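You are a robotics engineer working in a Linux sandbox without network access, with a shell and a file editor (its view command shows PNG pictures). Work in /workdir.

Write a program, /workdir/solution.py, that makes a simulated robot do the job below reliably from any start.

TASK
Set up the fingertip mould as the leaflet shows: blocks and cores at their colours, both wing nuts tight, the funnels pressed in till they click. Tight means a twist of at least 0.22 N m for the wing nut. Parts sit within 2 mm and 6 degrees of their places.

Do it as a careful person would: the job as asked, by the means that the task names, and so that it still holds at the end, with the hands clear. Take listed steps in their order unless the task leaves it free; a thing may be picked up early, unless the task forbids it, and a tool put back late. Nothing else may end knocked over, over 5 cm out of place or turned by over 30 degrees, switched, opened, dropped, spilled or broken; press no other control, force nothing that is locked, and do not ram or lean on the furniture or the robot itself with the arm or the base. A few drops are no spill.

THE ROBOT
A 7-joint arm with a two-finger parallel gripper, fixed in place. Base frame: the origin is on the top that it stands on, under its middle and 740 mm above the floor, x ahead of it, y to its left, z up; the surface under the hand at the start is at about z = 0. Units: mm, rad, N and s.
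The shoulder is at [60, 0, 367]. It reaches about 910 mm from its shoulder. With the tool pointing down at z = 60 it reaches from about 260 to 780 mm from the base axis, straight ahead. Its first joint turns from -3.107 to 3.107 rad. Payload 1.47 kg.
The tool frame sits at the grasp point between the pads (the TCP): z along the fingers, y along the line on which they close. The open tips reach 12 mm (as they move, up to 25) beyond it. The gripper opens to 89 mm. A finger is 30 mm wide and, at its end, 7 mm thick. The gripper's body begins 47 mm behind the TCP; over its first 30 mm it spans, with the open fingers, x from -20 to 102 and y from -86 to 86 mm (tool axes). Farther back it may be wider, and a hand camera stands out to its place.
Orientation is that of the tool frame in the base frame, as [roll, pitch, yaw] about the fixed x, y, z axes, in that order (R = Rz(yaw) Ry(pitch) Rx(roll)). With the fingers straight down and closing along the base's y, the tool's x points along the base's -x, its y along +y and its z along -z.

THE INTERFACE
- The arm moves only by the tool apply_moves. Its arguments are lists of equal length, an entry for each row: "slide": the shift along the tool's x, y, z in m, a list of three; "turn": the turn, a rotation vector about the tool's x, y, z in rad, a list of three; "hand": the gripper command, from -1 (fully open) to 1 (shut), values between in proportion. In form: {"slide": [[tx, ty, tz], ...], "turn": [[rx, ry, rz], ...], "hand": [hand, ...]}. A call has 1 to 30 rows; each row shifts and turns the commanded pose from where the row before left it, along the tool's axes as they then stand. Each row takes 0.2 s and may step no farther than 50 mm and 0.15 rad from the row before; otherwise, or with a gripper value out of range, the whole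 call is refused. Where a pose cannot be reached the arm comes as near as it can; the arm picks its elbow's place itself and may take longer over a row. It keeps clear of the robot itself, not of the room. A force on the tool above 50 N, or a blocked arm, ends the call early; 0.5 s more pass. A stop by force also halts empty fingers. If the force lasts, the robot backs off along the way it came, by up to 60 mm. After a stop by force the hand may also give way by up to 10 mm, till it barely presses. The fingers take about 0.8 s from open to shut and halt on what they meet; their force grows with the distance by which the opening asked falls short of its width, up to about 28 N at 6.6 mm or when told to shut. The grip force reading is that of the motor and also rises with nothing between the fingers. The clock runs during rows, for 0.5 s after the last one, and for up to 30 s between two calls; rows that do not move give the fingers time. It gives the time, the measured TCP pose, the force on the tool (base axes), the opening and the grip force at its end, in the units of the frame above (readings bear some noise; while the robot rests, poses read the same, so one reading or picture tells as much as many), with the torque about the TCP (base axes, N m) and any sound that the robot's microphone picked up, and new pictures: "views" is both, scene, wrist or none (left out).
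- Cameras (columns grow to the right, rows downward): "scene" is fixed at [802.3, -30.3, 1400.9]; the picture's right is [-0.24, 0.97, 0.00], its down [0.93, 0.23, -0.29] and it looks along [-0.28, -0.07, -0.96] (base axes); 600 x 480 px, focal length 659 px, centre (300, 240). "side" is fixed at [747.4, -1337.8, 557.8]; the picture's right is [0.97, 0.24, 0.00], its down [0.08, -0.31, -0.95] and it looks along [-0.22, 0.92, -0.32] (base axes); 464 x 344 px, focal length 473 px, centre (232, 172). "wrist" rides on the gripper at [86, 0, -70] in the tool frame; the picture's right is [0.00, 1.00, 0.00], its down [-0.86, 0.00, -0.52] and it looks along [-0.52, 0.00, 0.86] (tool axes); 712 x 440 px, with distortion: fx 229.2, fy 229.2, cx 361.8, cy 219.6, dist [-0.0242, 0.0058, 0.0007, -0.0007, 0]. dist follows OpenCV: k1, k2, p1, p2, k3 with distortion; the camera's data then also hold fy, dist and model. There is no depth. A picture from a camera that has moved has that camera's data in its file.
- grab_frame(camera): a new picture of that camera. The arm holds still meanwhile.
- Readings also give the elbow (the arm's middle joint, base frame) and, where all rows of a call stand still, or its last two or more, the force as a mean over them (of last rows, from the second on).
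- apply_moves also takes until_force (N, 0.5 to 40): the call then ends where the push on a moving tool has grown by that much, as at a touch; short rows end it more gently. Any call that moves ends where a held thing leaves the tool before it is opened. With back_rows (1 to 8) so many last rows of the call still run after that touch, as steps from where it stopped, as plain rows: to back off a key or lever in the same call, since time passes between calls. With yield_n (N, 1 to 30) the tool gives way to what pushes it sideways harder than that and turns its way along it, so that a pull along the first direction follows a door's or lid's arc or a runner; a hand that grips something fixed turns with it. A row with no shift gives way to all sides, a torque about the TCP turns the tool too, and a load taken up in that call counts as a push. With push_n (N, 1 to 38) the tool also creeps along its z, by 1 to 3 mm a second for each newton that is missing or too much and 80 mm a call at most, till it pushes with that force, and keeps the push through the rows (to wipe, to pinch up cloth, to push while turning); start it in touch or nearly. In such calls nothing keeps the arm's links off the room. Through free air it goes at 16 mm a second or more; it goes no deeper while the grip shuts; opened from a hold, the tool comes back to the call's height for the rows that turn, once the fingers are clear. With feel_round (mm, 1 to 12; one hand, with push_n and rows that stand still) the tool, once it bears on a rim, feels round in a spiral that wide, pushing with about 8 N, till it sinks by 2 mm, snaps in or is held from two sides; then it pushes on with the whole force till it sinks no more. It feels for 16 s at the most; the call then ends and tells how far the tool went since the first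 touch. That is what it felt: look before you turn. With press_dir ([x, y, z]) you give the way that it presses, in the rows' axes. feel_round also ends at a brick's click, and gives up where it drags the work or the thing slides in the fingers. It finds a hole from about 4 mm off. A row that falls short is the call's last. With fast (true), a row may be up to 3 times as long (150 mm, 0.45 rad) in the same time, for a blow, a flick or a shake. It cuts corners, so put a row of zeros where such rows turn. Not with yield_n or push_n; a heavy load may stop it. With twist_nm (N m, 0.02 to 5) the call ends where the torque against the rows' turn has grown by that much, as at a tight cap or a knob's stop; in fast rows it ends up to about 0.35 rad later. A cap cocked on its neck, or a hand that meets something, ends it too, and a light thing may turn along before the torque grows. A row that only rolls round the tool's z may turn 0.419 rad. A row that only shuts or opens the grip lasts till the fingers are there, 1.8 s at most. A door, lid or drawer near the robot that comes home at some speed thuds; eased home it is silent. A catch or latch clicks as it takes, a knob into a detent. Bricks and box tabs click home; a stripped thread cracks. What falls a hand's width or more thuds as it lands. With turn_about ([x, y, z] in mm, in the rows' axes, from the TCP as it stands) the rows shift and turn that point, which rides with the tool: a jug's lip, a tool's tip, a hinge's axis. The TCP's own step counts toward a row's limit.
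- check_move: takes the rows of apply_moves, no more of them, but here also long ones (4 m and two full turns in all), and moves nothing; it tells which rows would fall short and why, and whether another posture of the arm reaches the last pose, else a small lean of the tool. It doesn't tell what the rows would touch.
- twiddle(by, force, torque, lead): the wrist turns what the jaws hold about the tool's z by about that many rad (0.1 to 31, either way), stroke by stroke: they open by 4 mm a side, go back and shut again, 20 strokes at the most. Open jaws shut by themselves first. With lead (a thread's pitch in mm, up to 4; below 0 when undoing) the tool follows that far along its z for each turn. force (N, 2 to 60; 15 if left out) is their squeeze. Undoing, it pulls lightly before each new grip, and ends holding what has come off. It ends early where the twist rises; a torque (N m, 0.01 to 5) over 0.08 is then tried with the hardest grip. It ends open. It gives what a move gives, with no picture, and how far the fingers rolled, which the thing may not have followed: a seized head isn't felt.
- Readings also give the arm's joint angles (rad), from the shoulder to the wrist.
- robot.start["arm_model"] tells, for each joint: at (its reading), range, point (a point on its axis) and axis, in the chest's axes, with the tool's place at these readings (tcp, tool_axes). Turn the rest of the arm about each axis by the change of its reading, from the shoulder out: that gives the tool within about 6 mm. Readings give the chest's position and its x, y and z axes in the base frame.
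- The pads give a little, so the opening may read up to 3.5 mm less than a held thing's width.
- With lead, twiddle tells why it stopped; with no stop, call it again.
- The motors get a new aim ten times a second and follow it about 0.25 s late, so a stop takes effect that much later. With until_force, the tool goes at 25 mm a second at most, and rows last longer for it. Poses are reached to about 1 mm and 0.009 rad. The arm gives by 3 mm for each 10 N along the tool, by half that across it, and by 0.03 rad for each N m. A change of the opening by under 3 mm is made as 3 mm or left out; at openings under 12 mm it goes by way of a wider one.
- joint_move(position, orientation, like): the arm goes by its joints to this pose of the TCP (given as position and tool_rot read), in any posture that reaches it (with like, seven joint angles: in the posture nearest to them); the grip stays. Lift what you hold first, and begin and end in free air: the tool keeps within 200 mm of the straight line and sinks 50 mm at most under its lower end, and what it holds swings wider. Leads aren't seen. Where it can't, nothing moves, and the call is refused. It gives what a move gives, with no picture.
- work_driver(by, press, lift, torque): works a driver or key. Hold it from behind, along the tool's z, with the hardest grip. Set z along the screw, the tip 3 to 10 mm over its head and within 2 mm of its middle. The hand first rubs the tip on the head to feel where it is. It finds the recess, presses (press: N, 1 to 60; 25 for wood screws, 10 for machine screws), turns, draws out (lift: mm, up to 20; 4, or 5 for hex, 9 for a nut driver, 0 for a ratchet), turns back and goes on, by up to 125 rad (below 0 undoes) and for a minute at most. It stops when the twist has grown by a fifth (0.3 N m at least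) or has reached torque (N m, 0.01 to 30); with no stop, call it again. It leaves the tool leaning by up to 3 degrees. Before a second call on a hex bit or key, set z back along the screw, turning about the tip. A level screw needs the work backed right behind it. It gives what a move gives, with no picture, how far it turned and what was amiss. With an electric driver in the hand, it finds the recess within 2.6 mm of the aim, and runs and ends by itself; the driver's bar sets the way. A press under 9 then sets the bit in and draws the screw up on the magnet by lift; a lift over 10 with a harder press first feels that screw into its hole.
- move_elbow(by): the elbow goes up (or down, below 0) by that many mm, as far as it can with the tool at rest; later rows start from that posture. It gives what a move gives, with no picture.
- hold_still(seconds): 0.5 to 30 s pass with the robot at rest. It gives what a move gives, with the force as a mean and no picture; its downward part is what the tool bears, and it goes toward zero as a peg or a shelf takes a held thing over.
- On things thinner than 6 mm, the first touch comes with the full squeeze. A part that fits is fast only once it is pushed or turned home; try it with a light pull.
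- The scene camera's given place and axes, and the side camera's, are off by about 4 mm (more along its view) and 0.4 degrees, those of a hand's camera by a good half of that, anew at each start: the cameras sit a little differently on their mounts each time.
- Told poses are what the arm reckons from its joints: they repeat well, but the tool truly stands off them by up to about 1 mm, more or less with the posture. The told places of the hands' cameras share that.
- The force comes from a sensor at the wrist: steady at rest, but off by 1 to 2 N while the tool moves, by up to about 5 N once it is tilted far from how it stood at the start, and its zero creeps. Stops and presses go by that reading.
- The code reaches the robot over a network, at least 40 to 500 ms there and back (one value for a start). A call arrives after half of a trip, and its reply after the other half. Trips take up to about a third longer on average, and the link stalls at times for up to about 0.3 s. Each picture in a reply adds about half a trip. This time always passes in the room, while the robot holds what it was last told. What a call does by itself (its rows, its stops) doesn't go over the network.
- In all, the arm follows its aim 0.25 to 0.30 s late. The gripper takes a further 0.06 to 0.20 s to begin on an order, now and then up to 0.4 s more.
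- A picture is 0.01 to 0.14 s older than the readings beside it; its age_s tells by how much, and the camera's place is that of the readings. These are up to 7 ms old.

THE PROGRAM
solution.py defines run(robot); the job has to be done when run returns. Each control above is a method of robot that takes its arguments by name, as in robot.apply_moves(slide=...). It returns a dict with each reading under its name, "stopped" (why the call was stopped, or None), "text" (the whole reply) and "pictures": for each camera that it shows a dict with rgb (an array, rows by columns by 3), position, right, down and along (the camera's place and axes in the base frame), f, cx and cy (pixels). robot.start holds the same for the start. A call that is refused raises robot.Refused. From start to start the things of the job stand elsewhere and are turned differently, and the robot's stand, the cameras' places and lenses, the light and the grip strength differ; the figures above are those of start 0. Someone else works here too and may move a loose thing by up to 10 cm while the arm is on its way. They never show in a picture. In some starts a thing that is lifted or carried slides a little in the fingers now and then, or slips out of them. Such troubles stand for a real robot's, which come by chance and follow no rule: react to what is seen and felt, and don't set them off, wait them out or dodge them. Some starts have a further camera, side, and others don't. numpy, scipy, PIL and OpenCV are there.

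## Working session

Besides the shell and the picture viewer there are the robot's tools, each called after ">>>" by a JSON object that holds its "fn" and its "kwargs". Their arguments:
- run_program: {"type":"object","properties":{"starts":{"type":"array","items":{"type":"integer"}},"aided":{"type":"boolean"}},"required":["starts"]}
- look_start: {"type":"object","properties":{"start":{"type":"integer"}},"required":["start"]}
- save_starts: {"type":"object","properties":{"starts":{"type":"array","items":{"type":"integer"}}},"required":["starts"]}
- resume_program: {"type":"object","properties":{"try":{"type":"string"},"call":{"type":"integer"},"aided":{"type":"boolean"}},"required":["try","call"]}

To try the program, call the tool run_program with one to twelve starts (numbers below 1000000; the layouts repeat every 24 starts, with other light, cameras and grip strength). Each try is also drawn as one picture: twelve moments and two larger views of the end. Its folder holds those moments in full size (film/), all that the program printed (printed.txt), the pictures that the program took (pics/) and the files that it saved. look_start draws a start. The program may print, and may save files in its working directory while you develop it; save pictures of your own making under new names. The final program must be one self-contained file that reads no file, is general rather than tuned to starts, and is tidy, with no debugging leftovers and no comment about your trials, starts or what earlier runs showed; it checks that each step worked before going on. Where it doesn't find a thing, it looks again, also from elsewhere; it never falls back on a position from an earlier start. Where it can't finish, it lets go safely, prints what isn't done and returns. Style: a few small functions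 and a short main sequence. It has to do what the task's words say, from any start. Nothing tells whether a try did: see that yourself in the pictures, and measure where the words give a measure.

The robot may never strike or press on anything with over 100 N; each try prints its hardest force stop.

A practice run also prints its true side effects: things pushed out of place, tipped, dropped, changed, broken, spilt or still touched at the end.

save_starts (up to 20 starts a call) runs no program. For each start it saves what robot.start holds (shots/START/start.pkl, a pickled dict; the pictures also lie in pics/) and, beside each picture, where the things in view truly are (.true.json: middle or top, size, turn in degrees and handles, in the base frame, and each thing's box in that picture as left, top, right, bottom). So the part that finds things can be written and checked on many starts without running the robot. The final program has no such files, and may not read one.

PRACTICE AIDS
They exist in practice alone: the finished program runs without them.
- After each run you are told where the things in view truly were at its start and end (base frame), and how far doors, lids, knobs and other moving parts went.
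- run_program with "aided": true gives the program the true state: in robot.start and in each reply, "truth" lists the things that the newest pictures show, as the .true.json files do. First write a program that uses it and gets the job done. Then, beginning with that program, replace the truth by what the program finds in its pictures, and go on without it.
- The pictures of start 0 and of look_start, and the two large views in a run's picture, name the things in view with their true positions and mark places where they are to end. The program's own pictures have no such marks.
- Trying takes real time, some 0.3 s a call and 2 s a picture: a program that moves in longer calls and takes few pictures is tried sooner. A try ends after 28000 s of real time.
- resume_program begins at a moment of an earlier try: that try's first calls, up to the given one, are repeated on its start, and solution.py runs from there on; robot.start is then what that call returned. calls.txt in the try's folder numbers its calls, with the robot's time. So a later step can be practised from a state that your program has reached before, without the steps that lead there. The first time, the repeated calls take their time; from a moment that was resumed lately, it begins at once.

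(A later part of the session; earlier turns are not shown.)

>>> {"fn": "run_program", "kwargs": {"starts": [111,112,113,114,115]}}

```text
start 111: the program ran to its end; ended at 1259 s after 660 calls; force stops 0; side effects: none; picture: runs/054_start111/film.png
truly, at the start (base frame, mm): cavity block middle [81.0, -192.0, 18.0], turned -95.0 degrees; finger core middle [306.0, -122.0, 21.0], turned 16.0 degrees; cavity block middle [171.0, -10.0, 18.0], turned 152.0 degrees; finger core middle [374.0, -12.0, 21.0], turned 68.0 degrees; cavity block middle [176.0, -182.0, 18.0], turned -105.0 degrees; finger core middle [256.0, -66.0, 21.0], turned 176.0 degrees; core plate middle [375.0, -170.0, 16.0], turned -90.0 degrees; keeper bar middle [375.0, -570.0, 17.0], turned -90.0 degrees; wing nut middle [79.0, -496.0, 9.0], turned 17.0 degrees; wing nut middle [158.0, -551.0, 11.0], turned -95.0 degrees; pouring funnel middle [309.0, -492.0, 15.0], turned 36.0 degrees; pouring funnel middle [101.0, -618.0, 11.0], turned -165.0 degrees; pouring funnel middle [183.0, -639.0, 11.0], turned -142.0 degrees; leaflet middle [524.0, -366.0, 133.0], turned -92.0 degrees; leaflet middle [821.0, -370.0, 133.0], turned 90.0 degrees
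truly, at the end (base frame, mm): cavity block middle [260.0, -310.0, 26.0], turned -90.0 degrees; finger core middle [253.0, -310.0, 43.0], turned -91.0 degrees; cavity block middle [260.0, -370.0, 26.0], turned 90.0 degrees; finger core middle [254.0, -370.0, 43.0], turned -90.0 degrees; cavity block middle [261.0, -430.0, 26.0], turned 90.0 degrees; finger core middle [253.0, -430.0, 43.0], turned 92.0 degrees; core plate middle [260.0, -370.0, 48.0], turned -90.0 degrees; keeper bar middle [254.0, -370.0, 69.0], turned -90.0 degrees; wing nut middle [253.0, -262.0, 85.0], turned 127.0 degrees; wing nut middle [253.0, -478.0, 85.0], turned 174.0 degrees; pouring funnel middle [274.0, -430.0, 74.0], turned -76.0 degrees; pouring funnel middle [274.0, -310.0, 74.0], turned -119.0 degrees; pouring funnel middle [274.0, -370.0, 74.0], turned -126.0 degrees; leaflet middle [524.0, -366.0, 133.0], turned -92.0 degrees
The mould is set up.

start 112: the program ran to its end; ended at 2939 s after 1408 calls; force stops 0; side effects: none; picture: runs/054_start112/film.png
truly, at the start (base frame, mm): cavity block middle [266.0, 34.0, 18.0], turned -169.0 degrees; finger core middle [436.0, 86.0, 21.0], turned -31.0 degrees; cavity block middle [192.0, 102.0, 18.0], turned -59.0 degrees; finger core middle [285.0, 182.0, 25.0], turned -45.0 degrees; cavity block middle [334.0, -69.0, 18.0], turned 111.0 degrees; finger core middle [392.0, 68.0, 25.0], turned 50.0 degrees; core plate middle [456.0, 145.0, 16.0], turned -45.0 degrees; keeper bar middle [739.0, -138.0, 17.0], turned -45.0 degrees; wing nut middle [615.0, -195.0, 8.0], turned 108.0 degrees; wing nut middle [503.0, -253.0, 9.0], turned 43.0 degrees; pouring funnel middle [687.0, -174.0, 11.0],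 turned -109.0 degrees; pouring funnel middle [725.0, -258.0, 36.0], turned -45.0 degrees; pouring funnel middle [773.0, -272.0, 11.0], turned -163.0 degrees
truly, at the end (base frame, mm): cavity block middle [474.0, -36.0, 26.0], turned -45.0 degrees; finger core middle [469.0, -39.0, 43.0], turned -45.0 degrees; cavity block middle [516.0, -78.0, 26.0], turned -45.0 degrees; finger core middle [511.0, -82.0, 43.0], turned 134.0 degrees; cavity block middle [558.0, -120.0, 26.0], turned 135.0 degrees; finger core middle [554.0, -125.0, 43.0], turned -44.0 degrees; core plate middle [516.0, -77.0, 48.0], turned -45.0 degrees; keeper bar middle [512.0, -83.0, 69.0], turned -45.0 degrees; wing nut middle [588.0, -159.0, 85.0], turned -152.0 degrees; wing nut middle [435.0, -6.0, 85.0], turned 170.0 degrees; pouring funnel middle [484.0, -25.0, 74.0], turned -118.0 degrees; pouring funnel middle [526.0, -67.0, 74.0], turned -21.0 degrees; pouring funnel middle [569.0, -110.0, 74.0], turned -137.0 degrees; leaflet middle [713.0, 108.0, 133.0], turned -44.0 degrees
wing nut: the fingers missed it
wing nut: the arm was stopped on its way (the held thing left the tool; the commanded pose is now the measured one)
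wing nut: it did not go in
wing nut: it did not go in
wing nut: it did not go in
wing nut: it did not go in
wing nut: it did not go in
wing nut: it did not go in
wing nut: it did not go in
wing nut: it did not go in
wing nut: it did not go in
wing nut: it did not go in
wing nut: it did not go in
wing nut: it did not go in
The mould is set up.

start 113: the program ran to its end; ended at 1348 s after 773 calls; force stops 0; side effects: none; picture: runs/054_start113/film.png
truly, at the start (base frame, mm): cavity block middle [276.0, 39.0, 18.0], turned 164.0 degrees; finger core middle [343.0, 15.0, 21.0], turned 173.0 degrees; cavity block middle [212.0, -9.0, 18.0], turned -56.0 degrees; finger core middle [399.0, 312.0, 21.0], turned 91.0 degrees; cavity block middle [391.0, -89.0, 18.0], turned -170.0 degrees; finger core middle [329.0, 138.0, 25.0], turned -45.0 degrees; core plate middle [461.0, 143.0, 16.0], turned -43.0 degrees; keeper bar middle [739.0, -138.0, 17.0], turned -45.0 degrees; wing nut middle [570.0, -318.0, 9.0], turned 113.0 degrees; wing nut middle [577.0, -485.0, 9.0], turned -12.0 degrees; pouring funnel middle [682.0, -254.0, 19.0], turned -120.0 degrees; pouring funnel middle [697.0, -316.0, 11.0], turned -121.0 degrees; pouring funnel middle [634.0, -359.0, 11.0], turned 51.0 degrees; leaflet middle [696.0, 118.0, 133.0], turned -46.0 degrees
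truly, at the end (base frame, mm): cavity block middle [474.0, -36.0, 26.0], turned 135.0 degrees; finger core middle [469.0, -41.0, 43.0], turned 137.0 degrees; cavity block middle [516.0, -78.0, 26.0], turned -45.0 degrees; finger core middle [511.0, -83.0, 43.0], turned 135.0 degrees; cavity block middle [559.0, -120.0, 26.0], turned 135.0 degrees; finger core middle [553.0, -126.0, 43.0], turned 136.0 degrees; core plate middle [516.0, -78.0, 48.0], turned -45.0 degrees; keeper bar middle [512.0, -83.0, 69.0], turned -45.0 degrees; wing nut middle [588.0, -159.0, 85.0], turned 28.0 degrees; wing nut middle [435.0, -6.0, 85.0], turned -108.0 degrees; pouring funnel middle [526.0, -68.0, 74.0], turned 48.0 degrees; pouring funnel middle [568.0, -111.0, 74.0], turned -71.0 degrees; pouring funnel middle [484.0, -26.0, 74.0], turned -101.0 degrees; leaflet middle [696.0, 118.0, 133.0], turned -46.0 degrees
wing nut: the part slipped out of the fingers
The mould is set up.

start 114: the program ran to its end; ended at 1144 s after 683 calls; force stops 0; side effects: none; picture: runs/054_start114/film.png
truly, at the start (base frame, mm): cavity block middle [720.0, -184.0, 18.0], turned -145.0 degrees; finger core middle [591.0, -241.0, 21.0], turned -30.0 degrees; cavity block middle [764.0, -271.0, 18.0], turned -118.0 degrees; finger core middle [651.0, -438.0, 21.0], turned -154.0 degrees; cavity block middle [664.0, -32.0, 18.0], turned 51.0 degrees; finger core middle [668.0, -335.0, 21.0], turned 177.0 degrees; core plate middle [534.0, -286.0, 16.0], turned 135.0 degrees; keeper bar middle [251.0, -3.0, 17.0], turned 135.0 degrees; wing nut middle [513.0, 101.0, 9.0], turned 171.0 degrees; wing nut middle [400.0, 285.0, 9.0], turned -106.0 degrees;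 pouring funnel middle [421.0, 125.0, 11.0], turned 140.0 degrees; pouring funnel middle [289.0, 164.0, 11.0], turned 45.0 degrees; pouring funnel middle [247.0, 261.0, 11.0], turned 22.0 degrees; leaflet middle [314.0, -290.0, 133.0], turned 135.0 degrees; leaflet middle [77.0, -461.0, 133.0], turned -45.0 degrees
truly, at the end (base frame, mm): cavity block middle [516.0, -106.0, 26.0], turned -45.0 degrees; finger core middle [521.0, -101.0, 43.0], turned -47.0 degrees; cavity block middle [474.0, -64.0, 26.0], turned 134.0 degrees; finger core middle [479.0, -59.0, 43.0], turned 133.0 degrees; cavity block middle [432.0, -21.0, 26.0], turned -45.0 degrees; finger core middle [436.0, -16.0, 43.0], turned 135.0 degrees; core plate middle [474.0, -63.0, 48.0], turned 135.0 degrees; keeper bar middle [478.0, -59.0, 69.0], turned 135.0 degrees; wing nut middle [555.0, -135.0, 85.0], turned 46.0 degrees; wing nut middle [402.0, 18.0, 85.0], turned 98.0 degrees; pouring funnel middle [506.0, -116.0, 74.0], turned 76.0 degrees; pouring funnel middle [422.0, -31.0, 74.0], turned 41.0 degrees; pouring funnel middle [464.0, -73.0, 74.0], turned 55.0 degrees; leaflet middle [314.0, -290.0, 133.0], turned 135.0 degrees
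The mould is set up.

start 115: the program ran to its end; ended at 1320 s after 651 calls; force stops 0; side effects: none; picture: runs/054_start115/film.png
truly, at the start (base frame, mm): cavity block middle [307.0, 52.0, 18.0], turned -152.0 degrees; finger core middle [380.0, 106.0, 21.0], turned -125.0 degrees; cavity block middle [200.0, 58.0, 18.0], turned 102.0 degrees; finger core middle [278.0, 233.0, 21.0], turned -144.0 degrees; cavity block middle [324.0, -104.0, 18.0], turned -95.0 degrees; finger core middle [339.0, 173.0, 21.0], turned 35.0 degrees; core plate middle [421.0, 180.0, 16.0], turned -45.0 degrees; keeper bar middle [704.0, -103.0, 17.0], turned -45.0 degrees; wing nut middle [373.0, -160.0, 9.0], turned 84.0 degrees; wing nut middle [566.0, -329.0, 9.0], turned -73.0 degrees; pouring funnel middle [674.0, -134.0, 11.0], turned 27.0 degrees; pouring funnel middle [684.0, -262.0, 11.0], turned -110.0 degrees; pouring funnel middle [646.0, -358.0, 11.0], turned -127.0 degrees; leaflet middle [640.0, 171.0, 133.0], turned -42.0 degrees
truly, at the end (base frame, mm): cavity block middle [439.0, 0.0, 26.0], turned 135.0 degrees; finger core middle [433.0, -5.0, 43.0], turned 134.0 degrees; cavity block middle [481.0, -43.0, 26.0], turned 135.0 degrees; finger core middle [476.0, -47.0, 43.0], turned 135.0 degrees; cavity block middle [523.0, -85.0, 26.0], turned -45.0 degrees; finger core middle [518.0, -90.0, 43.0], turned -45.0 degrees; core plate middle [481.0, -42.0, 48.0], turned -45.0 degrees; keeper bar middle [476.0, -47.0, 69.0], turned -45.0 degrees; wing nut middle [400.0, 29.0, 85.0], turned -159.0 degrees; wing nut middle [552.0, -124.0, 85.0], turned 122.0 degrees; pouring funnel middle [491.0, -32.0, 74.0], turned -164.0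 degrees; pouring funnel middle [533.0, -75.0, 74.0], turned -9.0 degrees; pouring funnel middle [448.0, 10.0, 74.0], turned -64.0 degrees; leaflet middle [640.0, 171.0, 133.0], turned -42.0 degrees
The mould is set up.
```

View /workdir/runs/054_start112/film.png

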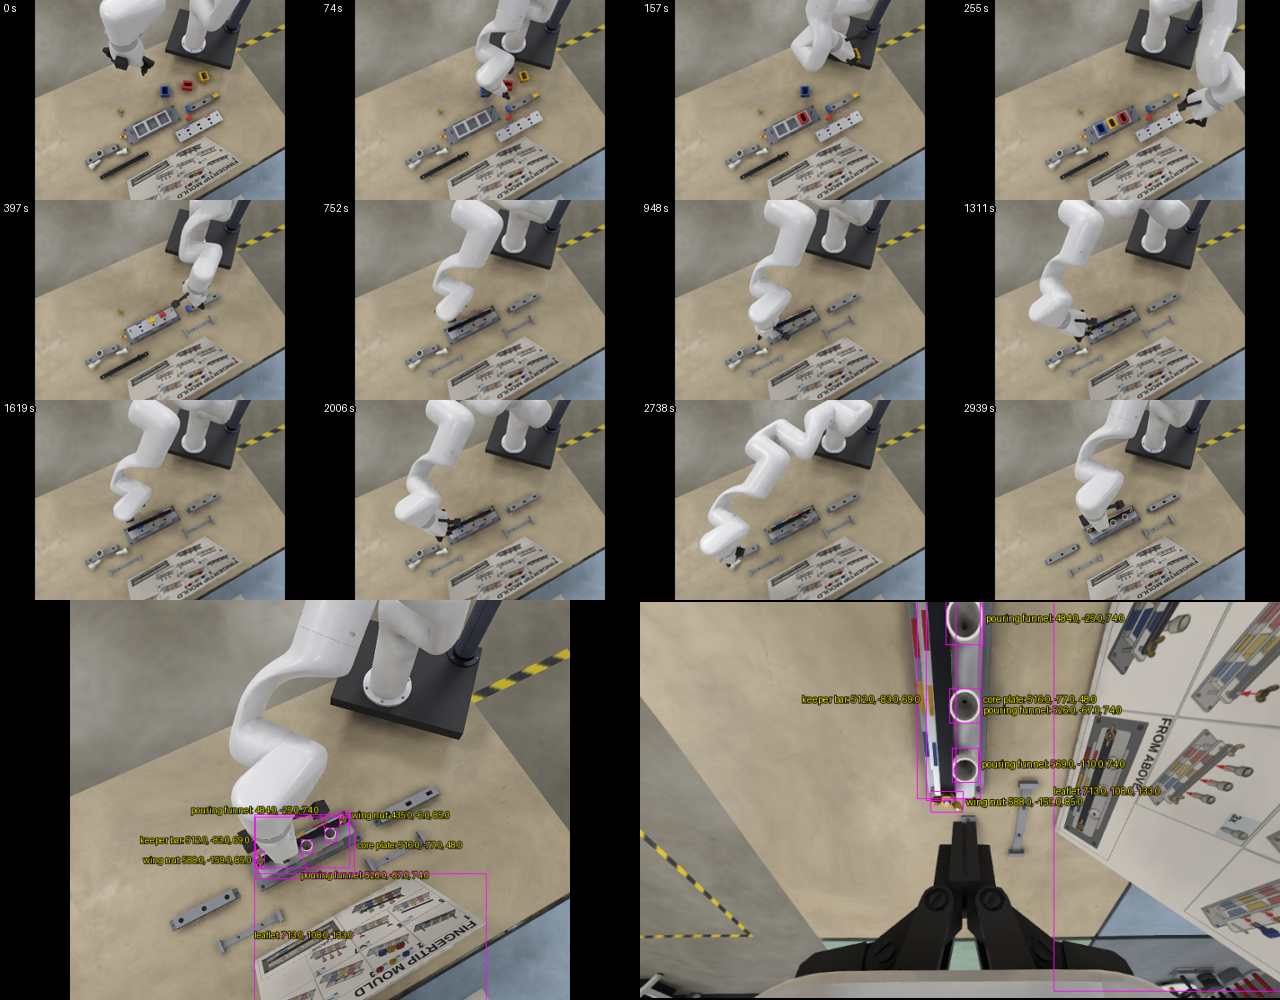

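```bash
cd /workdir; ls runs/054_start112 | head -20; ls runs/054_start112/pics | wc -l; head -c 1500 runs/054_start112/calls.txt; echo; grep -n twiddle runs/054_start112/calls.txt | cut -c1-260 | head -40
```

```text
calls.txt
film
film.png
pics
printed.txt
solution.py
500
1 0.1 s grab_frame
2 2.4 s joint_move
3 3.3 s apply_moves
4 6.4 s joint_move
5 7.3 s apply_moves
6 10.0 s joint_move
7 10.8 s apply_moves
8 15.2 s joint_move
9 16.1 s apply_moves
10 18.4 s joint_move
11 19.3 s apply_moves
12 22.1 s joint_move
13 23.0 s apply_moves
14 26.3 s joint_move
15 27.1 s apply_moves
16 29.5 s joint_move
17 30.4 s apply_moves
18 33.1 s joint_move
19 34.0 s apply_moves
20 66.4 s joint_move
21 67.3 s apply_moves
22 69.3 s joint_move
23 70.2 s apply_moves
24 74.0 s joint_move
25 74.8 s apply_moves
26 81.1 s apply_moves
27 84.2 s joint_move
28 85.7 s joint_move
29 86.5 s apply_moves
30 87.6 s apply_moves
31 89.9 s apply_moves
32 91.7 s apply_moves
33 92.6 s apply_moves
34 95.2 s apply_moves
35 97.4 s joint_move
36 98.9 s joint_move
37 100.2 s joint_move
38 101.7 s joint_move
39 103.3 s joint_move
40 104.7 s joint_move
41 106.0 s joint_move
42 107.5 s joint_move
43 108.7 s joint_move
44 109.5 s apply_moves
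45 110.6 s apply_moves
46 111.5 s apply_moves
47 114.0 s apply_moves
48 114.9 s apply_moves
49 116.2 s apply_moves
50 117.2 s apply_moves
51 118.9 s apply_moves
52 119.8 s apply_moves
53 121.1 s joint_move
54 122.9 s joint_move
55 123.8 s apply_moves
56 125.3 s joint_move
57 126.2 s apply_moves
58 130.8 s joint_move
59 131.7 s apply_moves
60 137.5 s apply_moves
61 138.9 s joint_move
62 141.2 s joint_move
63 143.6 s joint_move
64 144.8 s joint_move
65 145.6 s apply_moves
66 146.6 s apply_moves
67 148.9 s apply_moves
68 150.8 s apply_moves
69 151.6 s apply_m
```

```bash
cd /workdir; cat dev/t18.py; ls runs/054_start112/pics | sed -n '1,500p' | grep wrist.png | tr '\n' ' ' | cut -c1-2500; echo; cat runs/054_start112/printed.txt | head -30; awk '{print $1,$2}' runs/054_start112/calls.txt | awk 'NR%50==0' | tr '\n' ';'
```

```text
"plain run: list wrist pictures (index, tool position, lean) / contact sheet: t18.py RUN a b [sheet]"
from off import *
import json,os
d=rdir(sys.argv[1])+'/pics/'; fs=sorted(glob.glob(d+'*_wrist.json'),key=lambda f:int(os.path.basename(f).split('_')[0]))
a,b=int(sys.argv[2]),int(sys.argv[3]); ims=[]
M=np.eye(4); M[:3,:3]=np.column_stack([[0,1,0],[-.857,0,-.515],[-.515,0,.857]]); M[:3,3]=CAMERA
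for f in fs:
    k=int(os.path.basename(f).split('_')[0])
    if a<=k<=b:
        t=camera_pose(json.load(open(f)))@inverse(M); lean=np.degrees(np.arccos(np.clip(-t[2,2],-1,1)))
        im=cv2.imread(f[:-4]+'png')[:,:,::-1][40:340,212:512].copy(); im=cv2.resize(im,(210,210),interpolation=cv2.INTER_AREA)
        cv2.putText(im,f'{k} {t[0,3]:.0f},{t[1,3]:.0f},{t[2,3]:.0f} L{lean:.0f}',(2,12),0,.42,(0,0,255),1); ims.append(im)
print(len(fs),len(ims)); vis.save('a',ims[:42],7)
000_wrist.png 003_wrist.png 006_wrist.png 008_wrist.png 011_wrist.png 013_wrist.png 016_wrist.png 018_wrist.png 021_wrist.png 024_wrist.png 027_wrist.png 029_wrist.png 032_wrist.png 037_wrist.png 043_wrist.png 056_wrist.png 066_wrist.png 070_wrist.png 072_wrist.png 075_wrist.png 082_wrist.png 087_wrist.png 1006_wrist.png 1017_wrist.png 1023_wrist.png 1025_wrist.png 1027_wrist.png 1031_wrist.png 1035_wrist.png 103_wrist.png 1042_wrist.png 1050_wrist.png 1058_wrist.png 1068_wrist.png 1074_wrist.png 1076_wrist.png 1079_wrist.png 1082_wrist.png 1086_wrist.png 1093_wrist.png 1101_wrist.png 1109_wrist.png 1116_wrist.png 1120_wrist.png 112_wrist.png 115_wrist.png 117_wrist.png 1184_wrist.png 1190_wrist.png 119_wrist.png 125_wrist.png 1267_wrist.png 1272_wrist.png 1290_wrist.png 1293_wrist.png 1305_wrist.png 1307_wrist.png 1309_wrist.png 130_wrist.png 1311_wrist.png 1314_wrist.png 1318_wrist.png 1327_wrist.png 1333_wrist.png 1352_wrist.png 1354_wrist.png 1356_wrist.png 1359_wrist.png 1363_wrist.png 1373_wrist.png 1379_wrist.png 1395_wrist.png 1397_wrist.png 1398_wrist.png 139_wrist.png 1408_wrist.png 1410_wrist.png 1412_wrist.png 1415_wrist.png 1419_wrist.png 1427_wrist.png 1433_wrist.png 1435_wrist.png 1437_wrist.png 1442_wrist.png 1446_wrist.png 1456_wrist.png 145_wrist.png 1463_wrist.png 148_wrist.png 151_wrist.png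 153_wrist.png 157_wrist.png 161_wrist.png 169_wrist.png 178_wrist.png 182_wrist.png 184_wrist.png 187_wrist.png 190_wrist.png 194_wrist.png 201_wrist.png 207_wrist.png 209_wrist.png 212_wrist.png 214_wrist.png 217_wrist.png 221_wrist.png 230_wrist.png 237_wrist.png 239_wrist.png 241_wrist.png 244_wrist.png 250_wrist.png 254_wrist.png 261_wrist.png 268_wrist.png 270_wrist.png 272_wrist.png 274_wrist.png 277_wrist.png 282_wrist.png 291_wrist.png 300_wrist.png 302_wrist.png 304_wrist.png 306_wrist.png 309_wrist.png 313_wrist.png 321_wrist.png 327_wrist.png 331_wrist.png 335_wrist.png 339_wrist.png 352_wrist.png 355_wrist.png 359_wrist.png 363_wrist.png 371_wrist.png 373_wrist.png 376_wrist.png 381_wrist.png 383_wrist.png 385_wrist.png 396_wrist.png 398_wrist.png 400_wrist.png 403_wrist.png 408_wrist.png 416_wrist.png 424_wrist.png 426_wrist.png 429_wrist.png 432_wrist.png 436_wrist.png 443_wrist.png 452_wrist.png 460_wrist.png 472_wrist.png 478_wrist.png 480_wrist.png 482_wrist.png 485_wrist.png 489_wrist.png 497_wrist.png 506_wrist.png 516_wrist.png 526_wrist.png 532_wrist.png 534_wrist.png 537_wrist.png 540_wrist.png 544_wrist.png 551_wrist.png 559_wr

wing nut: the fingers missed it
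wing nut: the arm was stopped on its way (the held thing left the tool; the commanded pose is now the measured one)
wing nut: it did not go in
wing nut: it did not go in
wing nut: it did not go in
wing nut: it did not go in
wing nut: it did not go in
wing nut: it did not go in
wing nut: it did not go in
wing nut: it did not go in
wing nut: it did not go in
wing nut: it did not go in
wing nut: it did not go in
wing nut: it did not go in
The mould is set up.
50 117.2;100 210.9;150 293.2;200 373.7;250 454.0;300 550.3;350 696.0;400 801.1;450 922.7;500 1021.8;550 1157.3;600 1263.1;650 1384.5;700 1503.2;750 1620.3;800 1741.0;850 1857.5;900 1973.1;950 2086.2;1000 2209.3;1050 2300.0;1100 2396.3;1150 2483.4;1200 2571.0;1250 2664.6;1300 2746.7;1350 2838.2;1400 2930.1;
```

```bash
cd /workdir; wc -l dev/src/*; cat dev/src/9_job.py
```

```text
  147 dev/src/1_geometry.py
  160 dev/src/2_shapes.py
  319 dev/src/3_vision.py
  234 dev/src/4_kinematics.py
  114 dev/src/5_arm.py
  193 dev/src/6_bench.py
  222 dev/src/7_planning.py
  184 dev/src/8_skills.py
  228 dev/src/9_job.py
 1801 total
# --------------------------------------------------------------------------------------- job

BAR_TOP, NUT_START, NUT_GRIP, NUT_OPENING, PITCH = 74.0, 81.3, 103.0, 51.0, 1.25
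SNUG, TIGHT, WING_LAG = 0.15, 0.36, 0.35
FUNNEL_TOP, PRESS = 102.0, 42.0
TAPS = [np.zeros(3), *ring(1.1, 0, corners=8)[[0, 4, 2, 6, 1, 5, 3, 7]], *ring(2.1, 0, corners=12)[np.arange(12) * 5 % 12]]


class Job:
    """The steps of the leaflet."""

    def __init__(self, robot):
        self.arm = Arm(robot)
        self.bench = Bench(self.arm)
        self.hand = Hand(self.arm, self.bench)

    def find_all(self, mould):
        """Find the mould, its colours, the leaflet and all parts."""
        bench = self.bench
        views = bench.survey(bench.find_mould())
        bench.read_labels(views)
        bench.find_leaflet(views)
        bench.take_stock(views, bench.parts)
        bench.search(*bench.parts)
        return mould.pose is not None

    def station(self, part):
        """Where along the mould the part's colour is marked."""
        return STATIONS[[label.colour for label in self.bench.labels].index(part.colour)]

    def persist(self, step, part, *details):
        """Repeat a step with a part till it tells that it is done."""
        for self.attempt in range(20):
            try:
                self.hand.recover()
                if step(part, *details):
                    return
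            except Trouble as trouble:
                print(f"{part.name}: {trouble}")
        raise Failure(f"gave up on the {part.name}")

    def feel_in(self, tool, depth):
        """Find the mouth of a round part's seat by feeling round on its rim."""
        if self.hand.lower(tool, depth + 3, max(0, depth - 9)) > depth - 3.5:
            self.arm.push(9, 3, feel_round=3)

    def tap_in(self, tool, depth):
        """Find the mouth of a seat by light touches, so that nothing loose is rubbed out of its place."""
        for tap in TAPS:
            if not depth - 3.5 < self.hand.lower(shift(*tap) @ tool, depth + 3, max(0, depth - 9), 5.0) < depth + 2.5:
                break

    def thread(self, seat):
        """Bring the held part through the mouth of its seat and down to its goal."""
        arm, hand, depth = self.arm, self.hand, self.hand.plan.goal.depth
        for _ in range(3 if seat.round else 2):
            tool = hand.hover(seat.support)
            if not hand.sure:
                raise Trouble("it has shifted in the fingers")
            arm.move(shift(z=depth + 8) @ tool, step=8, until_force=10)
            (self.feel_in if seat.round else self.tap_in)(tool, depth)
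            height = arm.pose[2, 3] - tool[2, 3]
            if height < depth - 3.5:
                if height > 1.5:
                    hand.lower(shift(z=tool[2, 3] - arm.aim[2, 3]) @ arm.aim, min(4, height), 0, 8.0)
                return
            arm.move(shift(z=12) @ arm.aim)
        raise Trouble("it did not go in")

    def sits(self, part, seat, views):
        """Tell whether the views show the part in its seat."""
        seen, others = part.expected_at(seat.nearest(part)), self.bench.things(part)
        if fit(seen, views, (1, 1, 0.8, 0.01, 0.01, 0.05), others) < 0.55 or not seat.holds(seen.at(likeliest(seen, views, others))):
            return False
        part.pose = seat.nearest(seen)
        return True

    def review(self, seats):
        """Look which parts are still in their seats, in doubt from several sides."""
        views = [self.arm.look()]
        for part, seat in seats.items():
            if part.placed and not self.sits(part, seat, views):
                part.placed = self.sits(part, seat, self.bench.look_at(part))

    def put(self, part, seats):
        """Work towards having a part in its seat; tell whether it is seen to sit there."""
        seat = seats[part]
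        self.bench.inspect(part)
        if seat.holds(part):
            part.pose, part.placed = seat.nearest(part), True
        elif self.hand.take(part, seat.goals(part), 9 + 2 * self.attempt):
            self.thread(seat)
            self.hand.let_go()
            part.placed = True
            self.review(seats)
        return part.placed

    def seat_all(self, seats):
        """Put parts in their seats in this order, and again those that get disturbed."""
        for _ in range(3 * len(seats)):
            loose = [part for part in seats if not part.placed]
            if not loose:
                return
            self.persist(self.put, loose[0], seats)
        raise Failure("the parts do not stay in their seats")

    def astride(self, nut):
        """The two poses of the tool in which the fingers stand beside the wings of a nut on its stud."""
        place = shift(*nut.pose[:2, 3], self.bench.mould.pose[2, 3] + NUT_GRIP)
        return around(place @ turn(Z * heading(nut.pose[:3, 0])) @ turn(Y * PI), 2)

    def clearance(self, nut):
        """How high a nut stands above the bar."""
        return nut.pose[2, 3] - self.bench.mould.pose[2, 3] - BAR_TOP

    def stroke(self, nut, angle, step, torque):
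        """Take a new grip on the nut and turn it by up to that angle; tell how far it went and if it met the torque."""
        arm = self.arm
        arm.open_to(NUT_OPENING)
        arm.move(min(self.astride(nut), key=lambda tool: norm(offset(arm.aim, tool))))
        if arm.joints[6] > 1.2 and arm.roll(-PI, 0.4, 0.2):
            raise Trouble("the fingers caught on its wings")
        arm.open_to(0)
        if not 13 < arm.width < 24:
            raise Trouble("the fingers missed it")
        start = heading(arm.pose[:3, 0])
        stopped = arm.roll(min(angle, 2.0 - arm.joints[6], 30 * step - 0.01, 4), step, torque)
        turned = (start - heading(arm.pose[:3, 0]) + 1) % (2 * PI) - 1
        nut.pose = nut.pose @ turn(-Z * turned) @ shift(z=-turned * PITCH / (2 * PI))
        if stopped and "torque" not in stopped:
            raise Trouble(f"the hand was stopped ({stopped})")
        return turned, bool(stopped)

    def screw(self, nut, torque):
        """Run a nut down to the bar and, with a torque, on till it bears that; tell whether it is seen down there."""
        arm, bench, hand = self.arm, self.bench, self.hand
        hand.come_to(self.astride(nut), NUT_OPENING)
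        bench.confirm(nut, [arm.look()], (0.02, 0.02, 0.02, 0.001, 0.001, 0.2))
        if arm.move(min(self.astride(nut), key=lambda tool: norm(offset(arm.aim, tool))), step=10, until_force=8):
            raise Trouble("the fingers met something beside it")
        firm = False
        while self.clearance(nut) > 0.2 and not firm:
            _, firm = self.stroke(nut, (self.clearance(nut) - 0.17) * 2 * PI / PITCH, 0.3, 0.3)
        for _ in range(8 if torque else 0):
            turned, firm = self.stroke(nut, PI, 0.06, torque)
            firm = firm and turned < 0.15
            if firm:
                break
        hand.withdraw(NUT_OPENING)
        return self.is_down(nut) and (firm or not torque)

    def is_down(self, nut):
        """Look how the nut stands, its wings maybe lagging behind the fingers; tell that nothing shows it above the bar."""
        view, guesses = self.arm.look(), [nut.at(nut.pose @ turn(Z * lag)) for lag in (0, WING_LAG)]
        merits = [fit(guess, [view], (0.2, 0.2, 4, 0.002, 0.002, 0.1), self.bench.things(nut)) for guess in guesses]
        seen = guesses[np.argmax(merits)]
        high = max(merits) > 0.45 and self.clearance(seen) > 1.6
        if max(merits) > 0.45:
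            rise = self.clearance(seen) - self.clearance(nut) - 0.5 if high else 0
            nut.pose = shift(*nut.pose[:3, 3] + Z * rise) @ turn(Z * heading(seen.pose[:3, 0]))
        return not high

    def press(self, funnel, snaps):
        """Press on a funnel with the shut fingers till it clicks; snaps is the count of clicks before it was put in."""
        arm = self.arm
        if arm.snaps == snaps:
            top = shift(*funnel.pose[:2, 3], self.bench.mould.pose[2, 3] + FUNNEL_TOP + fingertip(0))
            tool = self.hand.come_to(around(top @ turn(Z * (heading(self.bench.mould.pose[:3, 0]) + self.attempt)) @ turn(Y * PI), 4), 0)
            self.hand.lower(tool, 10, -3, 3.0)
            while arm.snaps == snaps and norm(arm.force) < PRESS and arm.pose[2, 3] > tool[2, 3] - 4 and arm.aim[2, 3] > tool[2, 3] - 20:
                arm.move(shift(z=-1.5 if norm(arm.force) < 30 else -0.8) @ arm.aim)
            self.hand.withdraw(0)
        return arm.snaps > snaps

    def look_round(self):
        self.persist(self.find_all, self.bench.mould)

    def set_blocks(self):
        self.seat_all({block: Seat(self.bench.mould, shift(self.station(block), 0, 8), 16) for block in self.bench.blocks})

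    def hang_cores(self):
        """The cores hang in the core plate, which goes on the studs first."""
        bench = self.bench
        cores = {core: Seat(bench.plate, shift(self.station(core), STUD_Y, -22), 30) for core in bench.cores}
        self.seat_all({bench.plate: Seat(bench.mould, shift(z=44), 44), **cores})

    def lay_bar(self):
        self.seat_all({self.bench.bar: Seat(self.bench.mould, shift(0, STUD_Y, 64), 24)})

    def fit_nuts(self):
        """The bar rocks on the cores, so both nuts go down to it before either is tightened."""
        first, second = self.bench.nuts
        self.seat_all({nut: Seat(self.bench.mould, shift(x, STUD_Y, NUT_START), STUD_TOP - NUT_START, True)
                       for nut, x in zip(self.bench.nuts, STUDS)})
        for nut, torque in ((first, 0), (second, SNUG), (first, TIGHT), (second, TIGHT)):
            self.persist(self.screw, nut, torque)

    def fit_funnels(self):
        for funnel, x in zip(self.bench.funnels, STATIONS):
            snaps = self.arm.snaps
            self.seat_all({funnel: Seat(self.bench.plate, shift(x, FUNNEL_Y, 1.8), 6.2, True)})
            self.persist(self.press, funnel, snaps)

    def stand_clear(self):
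        """Put down what is still held, and take the hand up and away from the mould."""
        for last_resort in (False, False, True):
            try:
                if last_resort and self.arm.load_width:
                    self.hand.lower(shift(z=-self.arm.aim[2, 3]) @ self.arm.aim, 10, force=4.0)
                    self.hand.let_go()
                self.hand.recover()
                self.arm.move(shift(z=max(0, 230 - self.arm.pose[2, 3])) @ self.arm.aim, until_force=10)
                return
            except Trouble as trouble:
                print(trouble)


def run(robot):
    job = Job(robot)
    steps = [job.look_round, job.set_blocks, job.hang_cores, job.lay_bar, job.fit_nuts, job.fit_funnels]
    try:
        while steps:
            steps[0]()
            steps.pop(0)
        print("The mould is set up.")
    except Exception as failure:
        print(f"Stopped: {failure}. Not done:", ", ".join(step.__name__.replace("_", " ") for step in steps))
    job.stand_clear()
```

```bash
cd /workdir/dev; python t18.py 054_start112 330 545
```

```text
247 42
```

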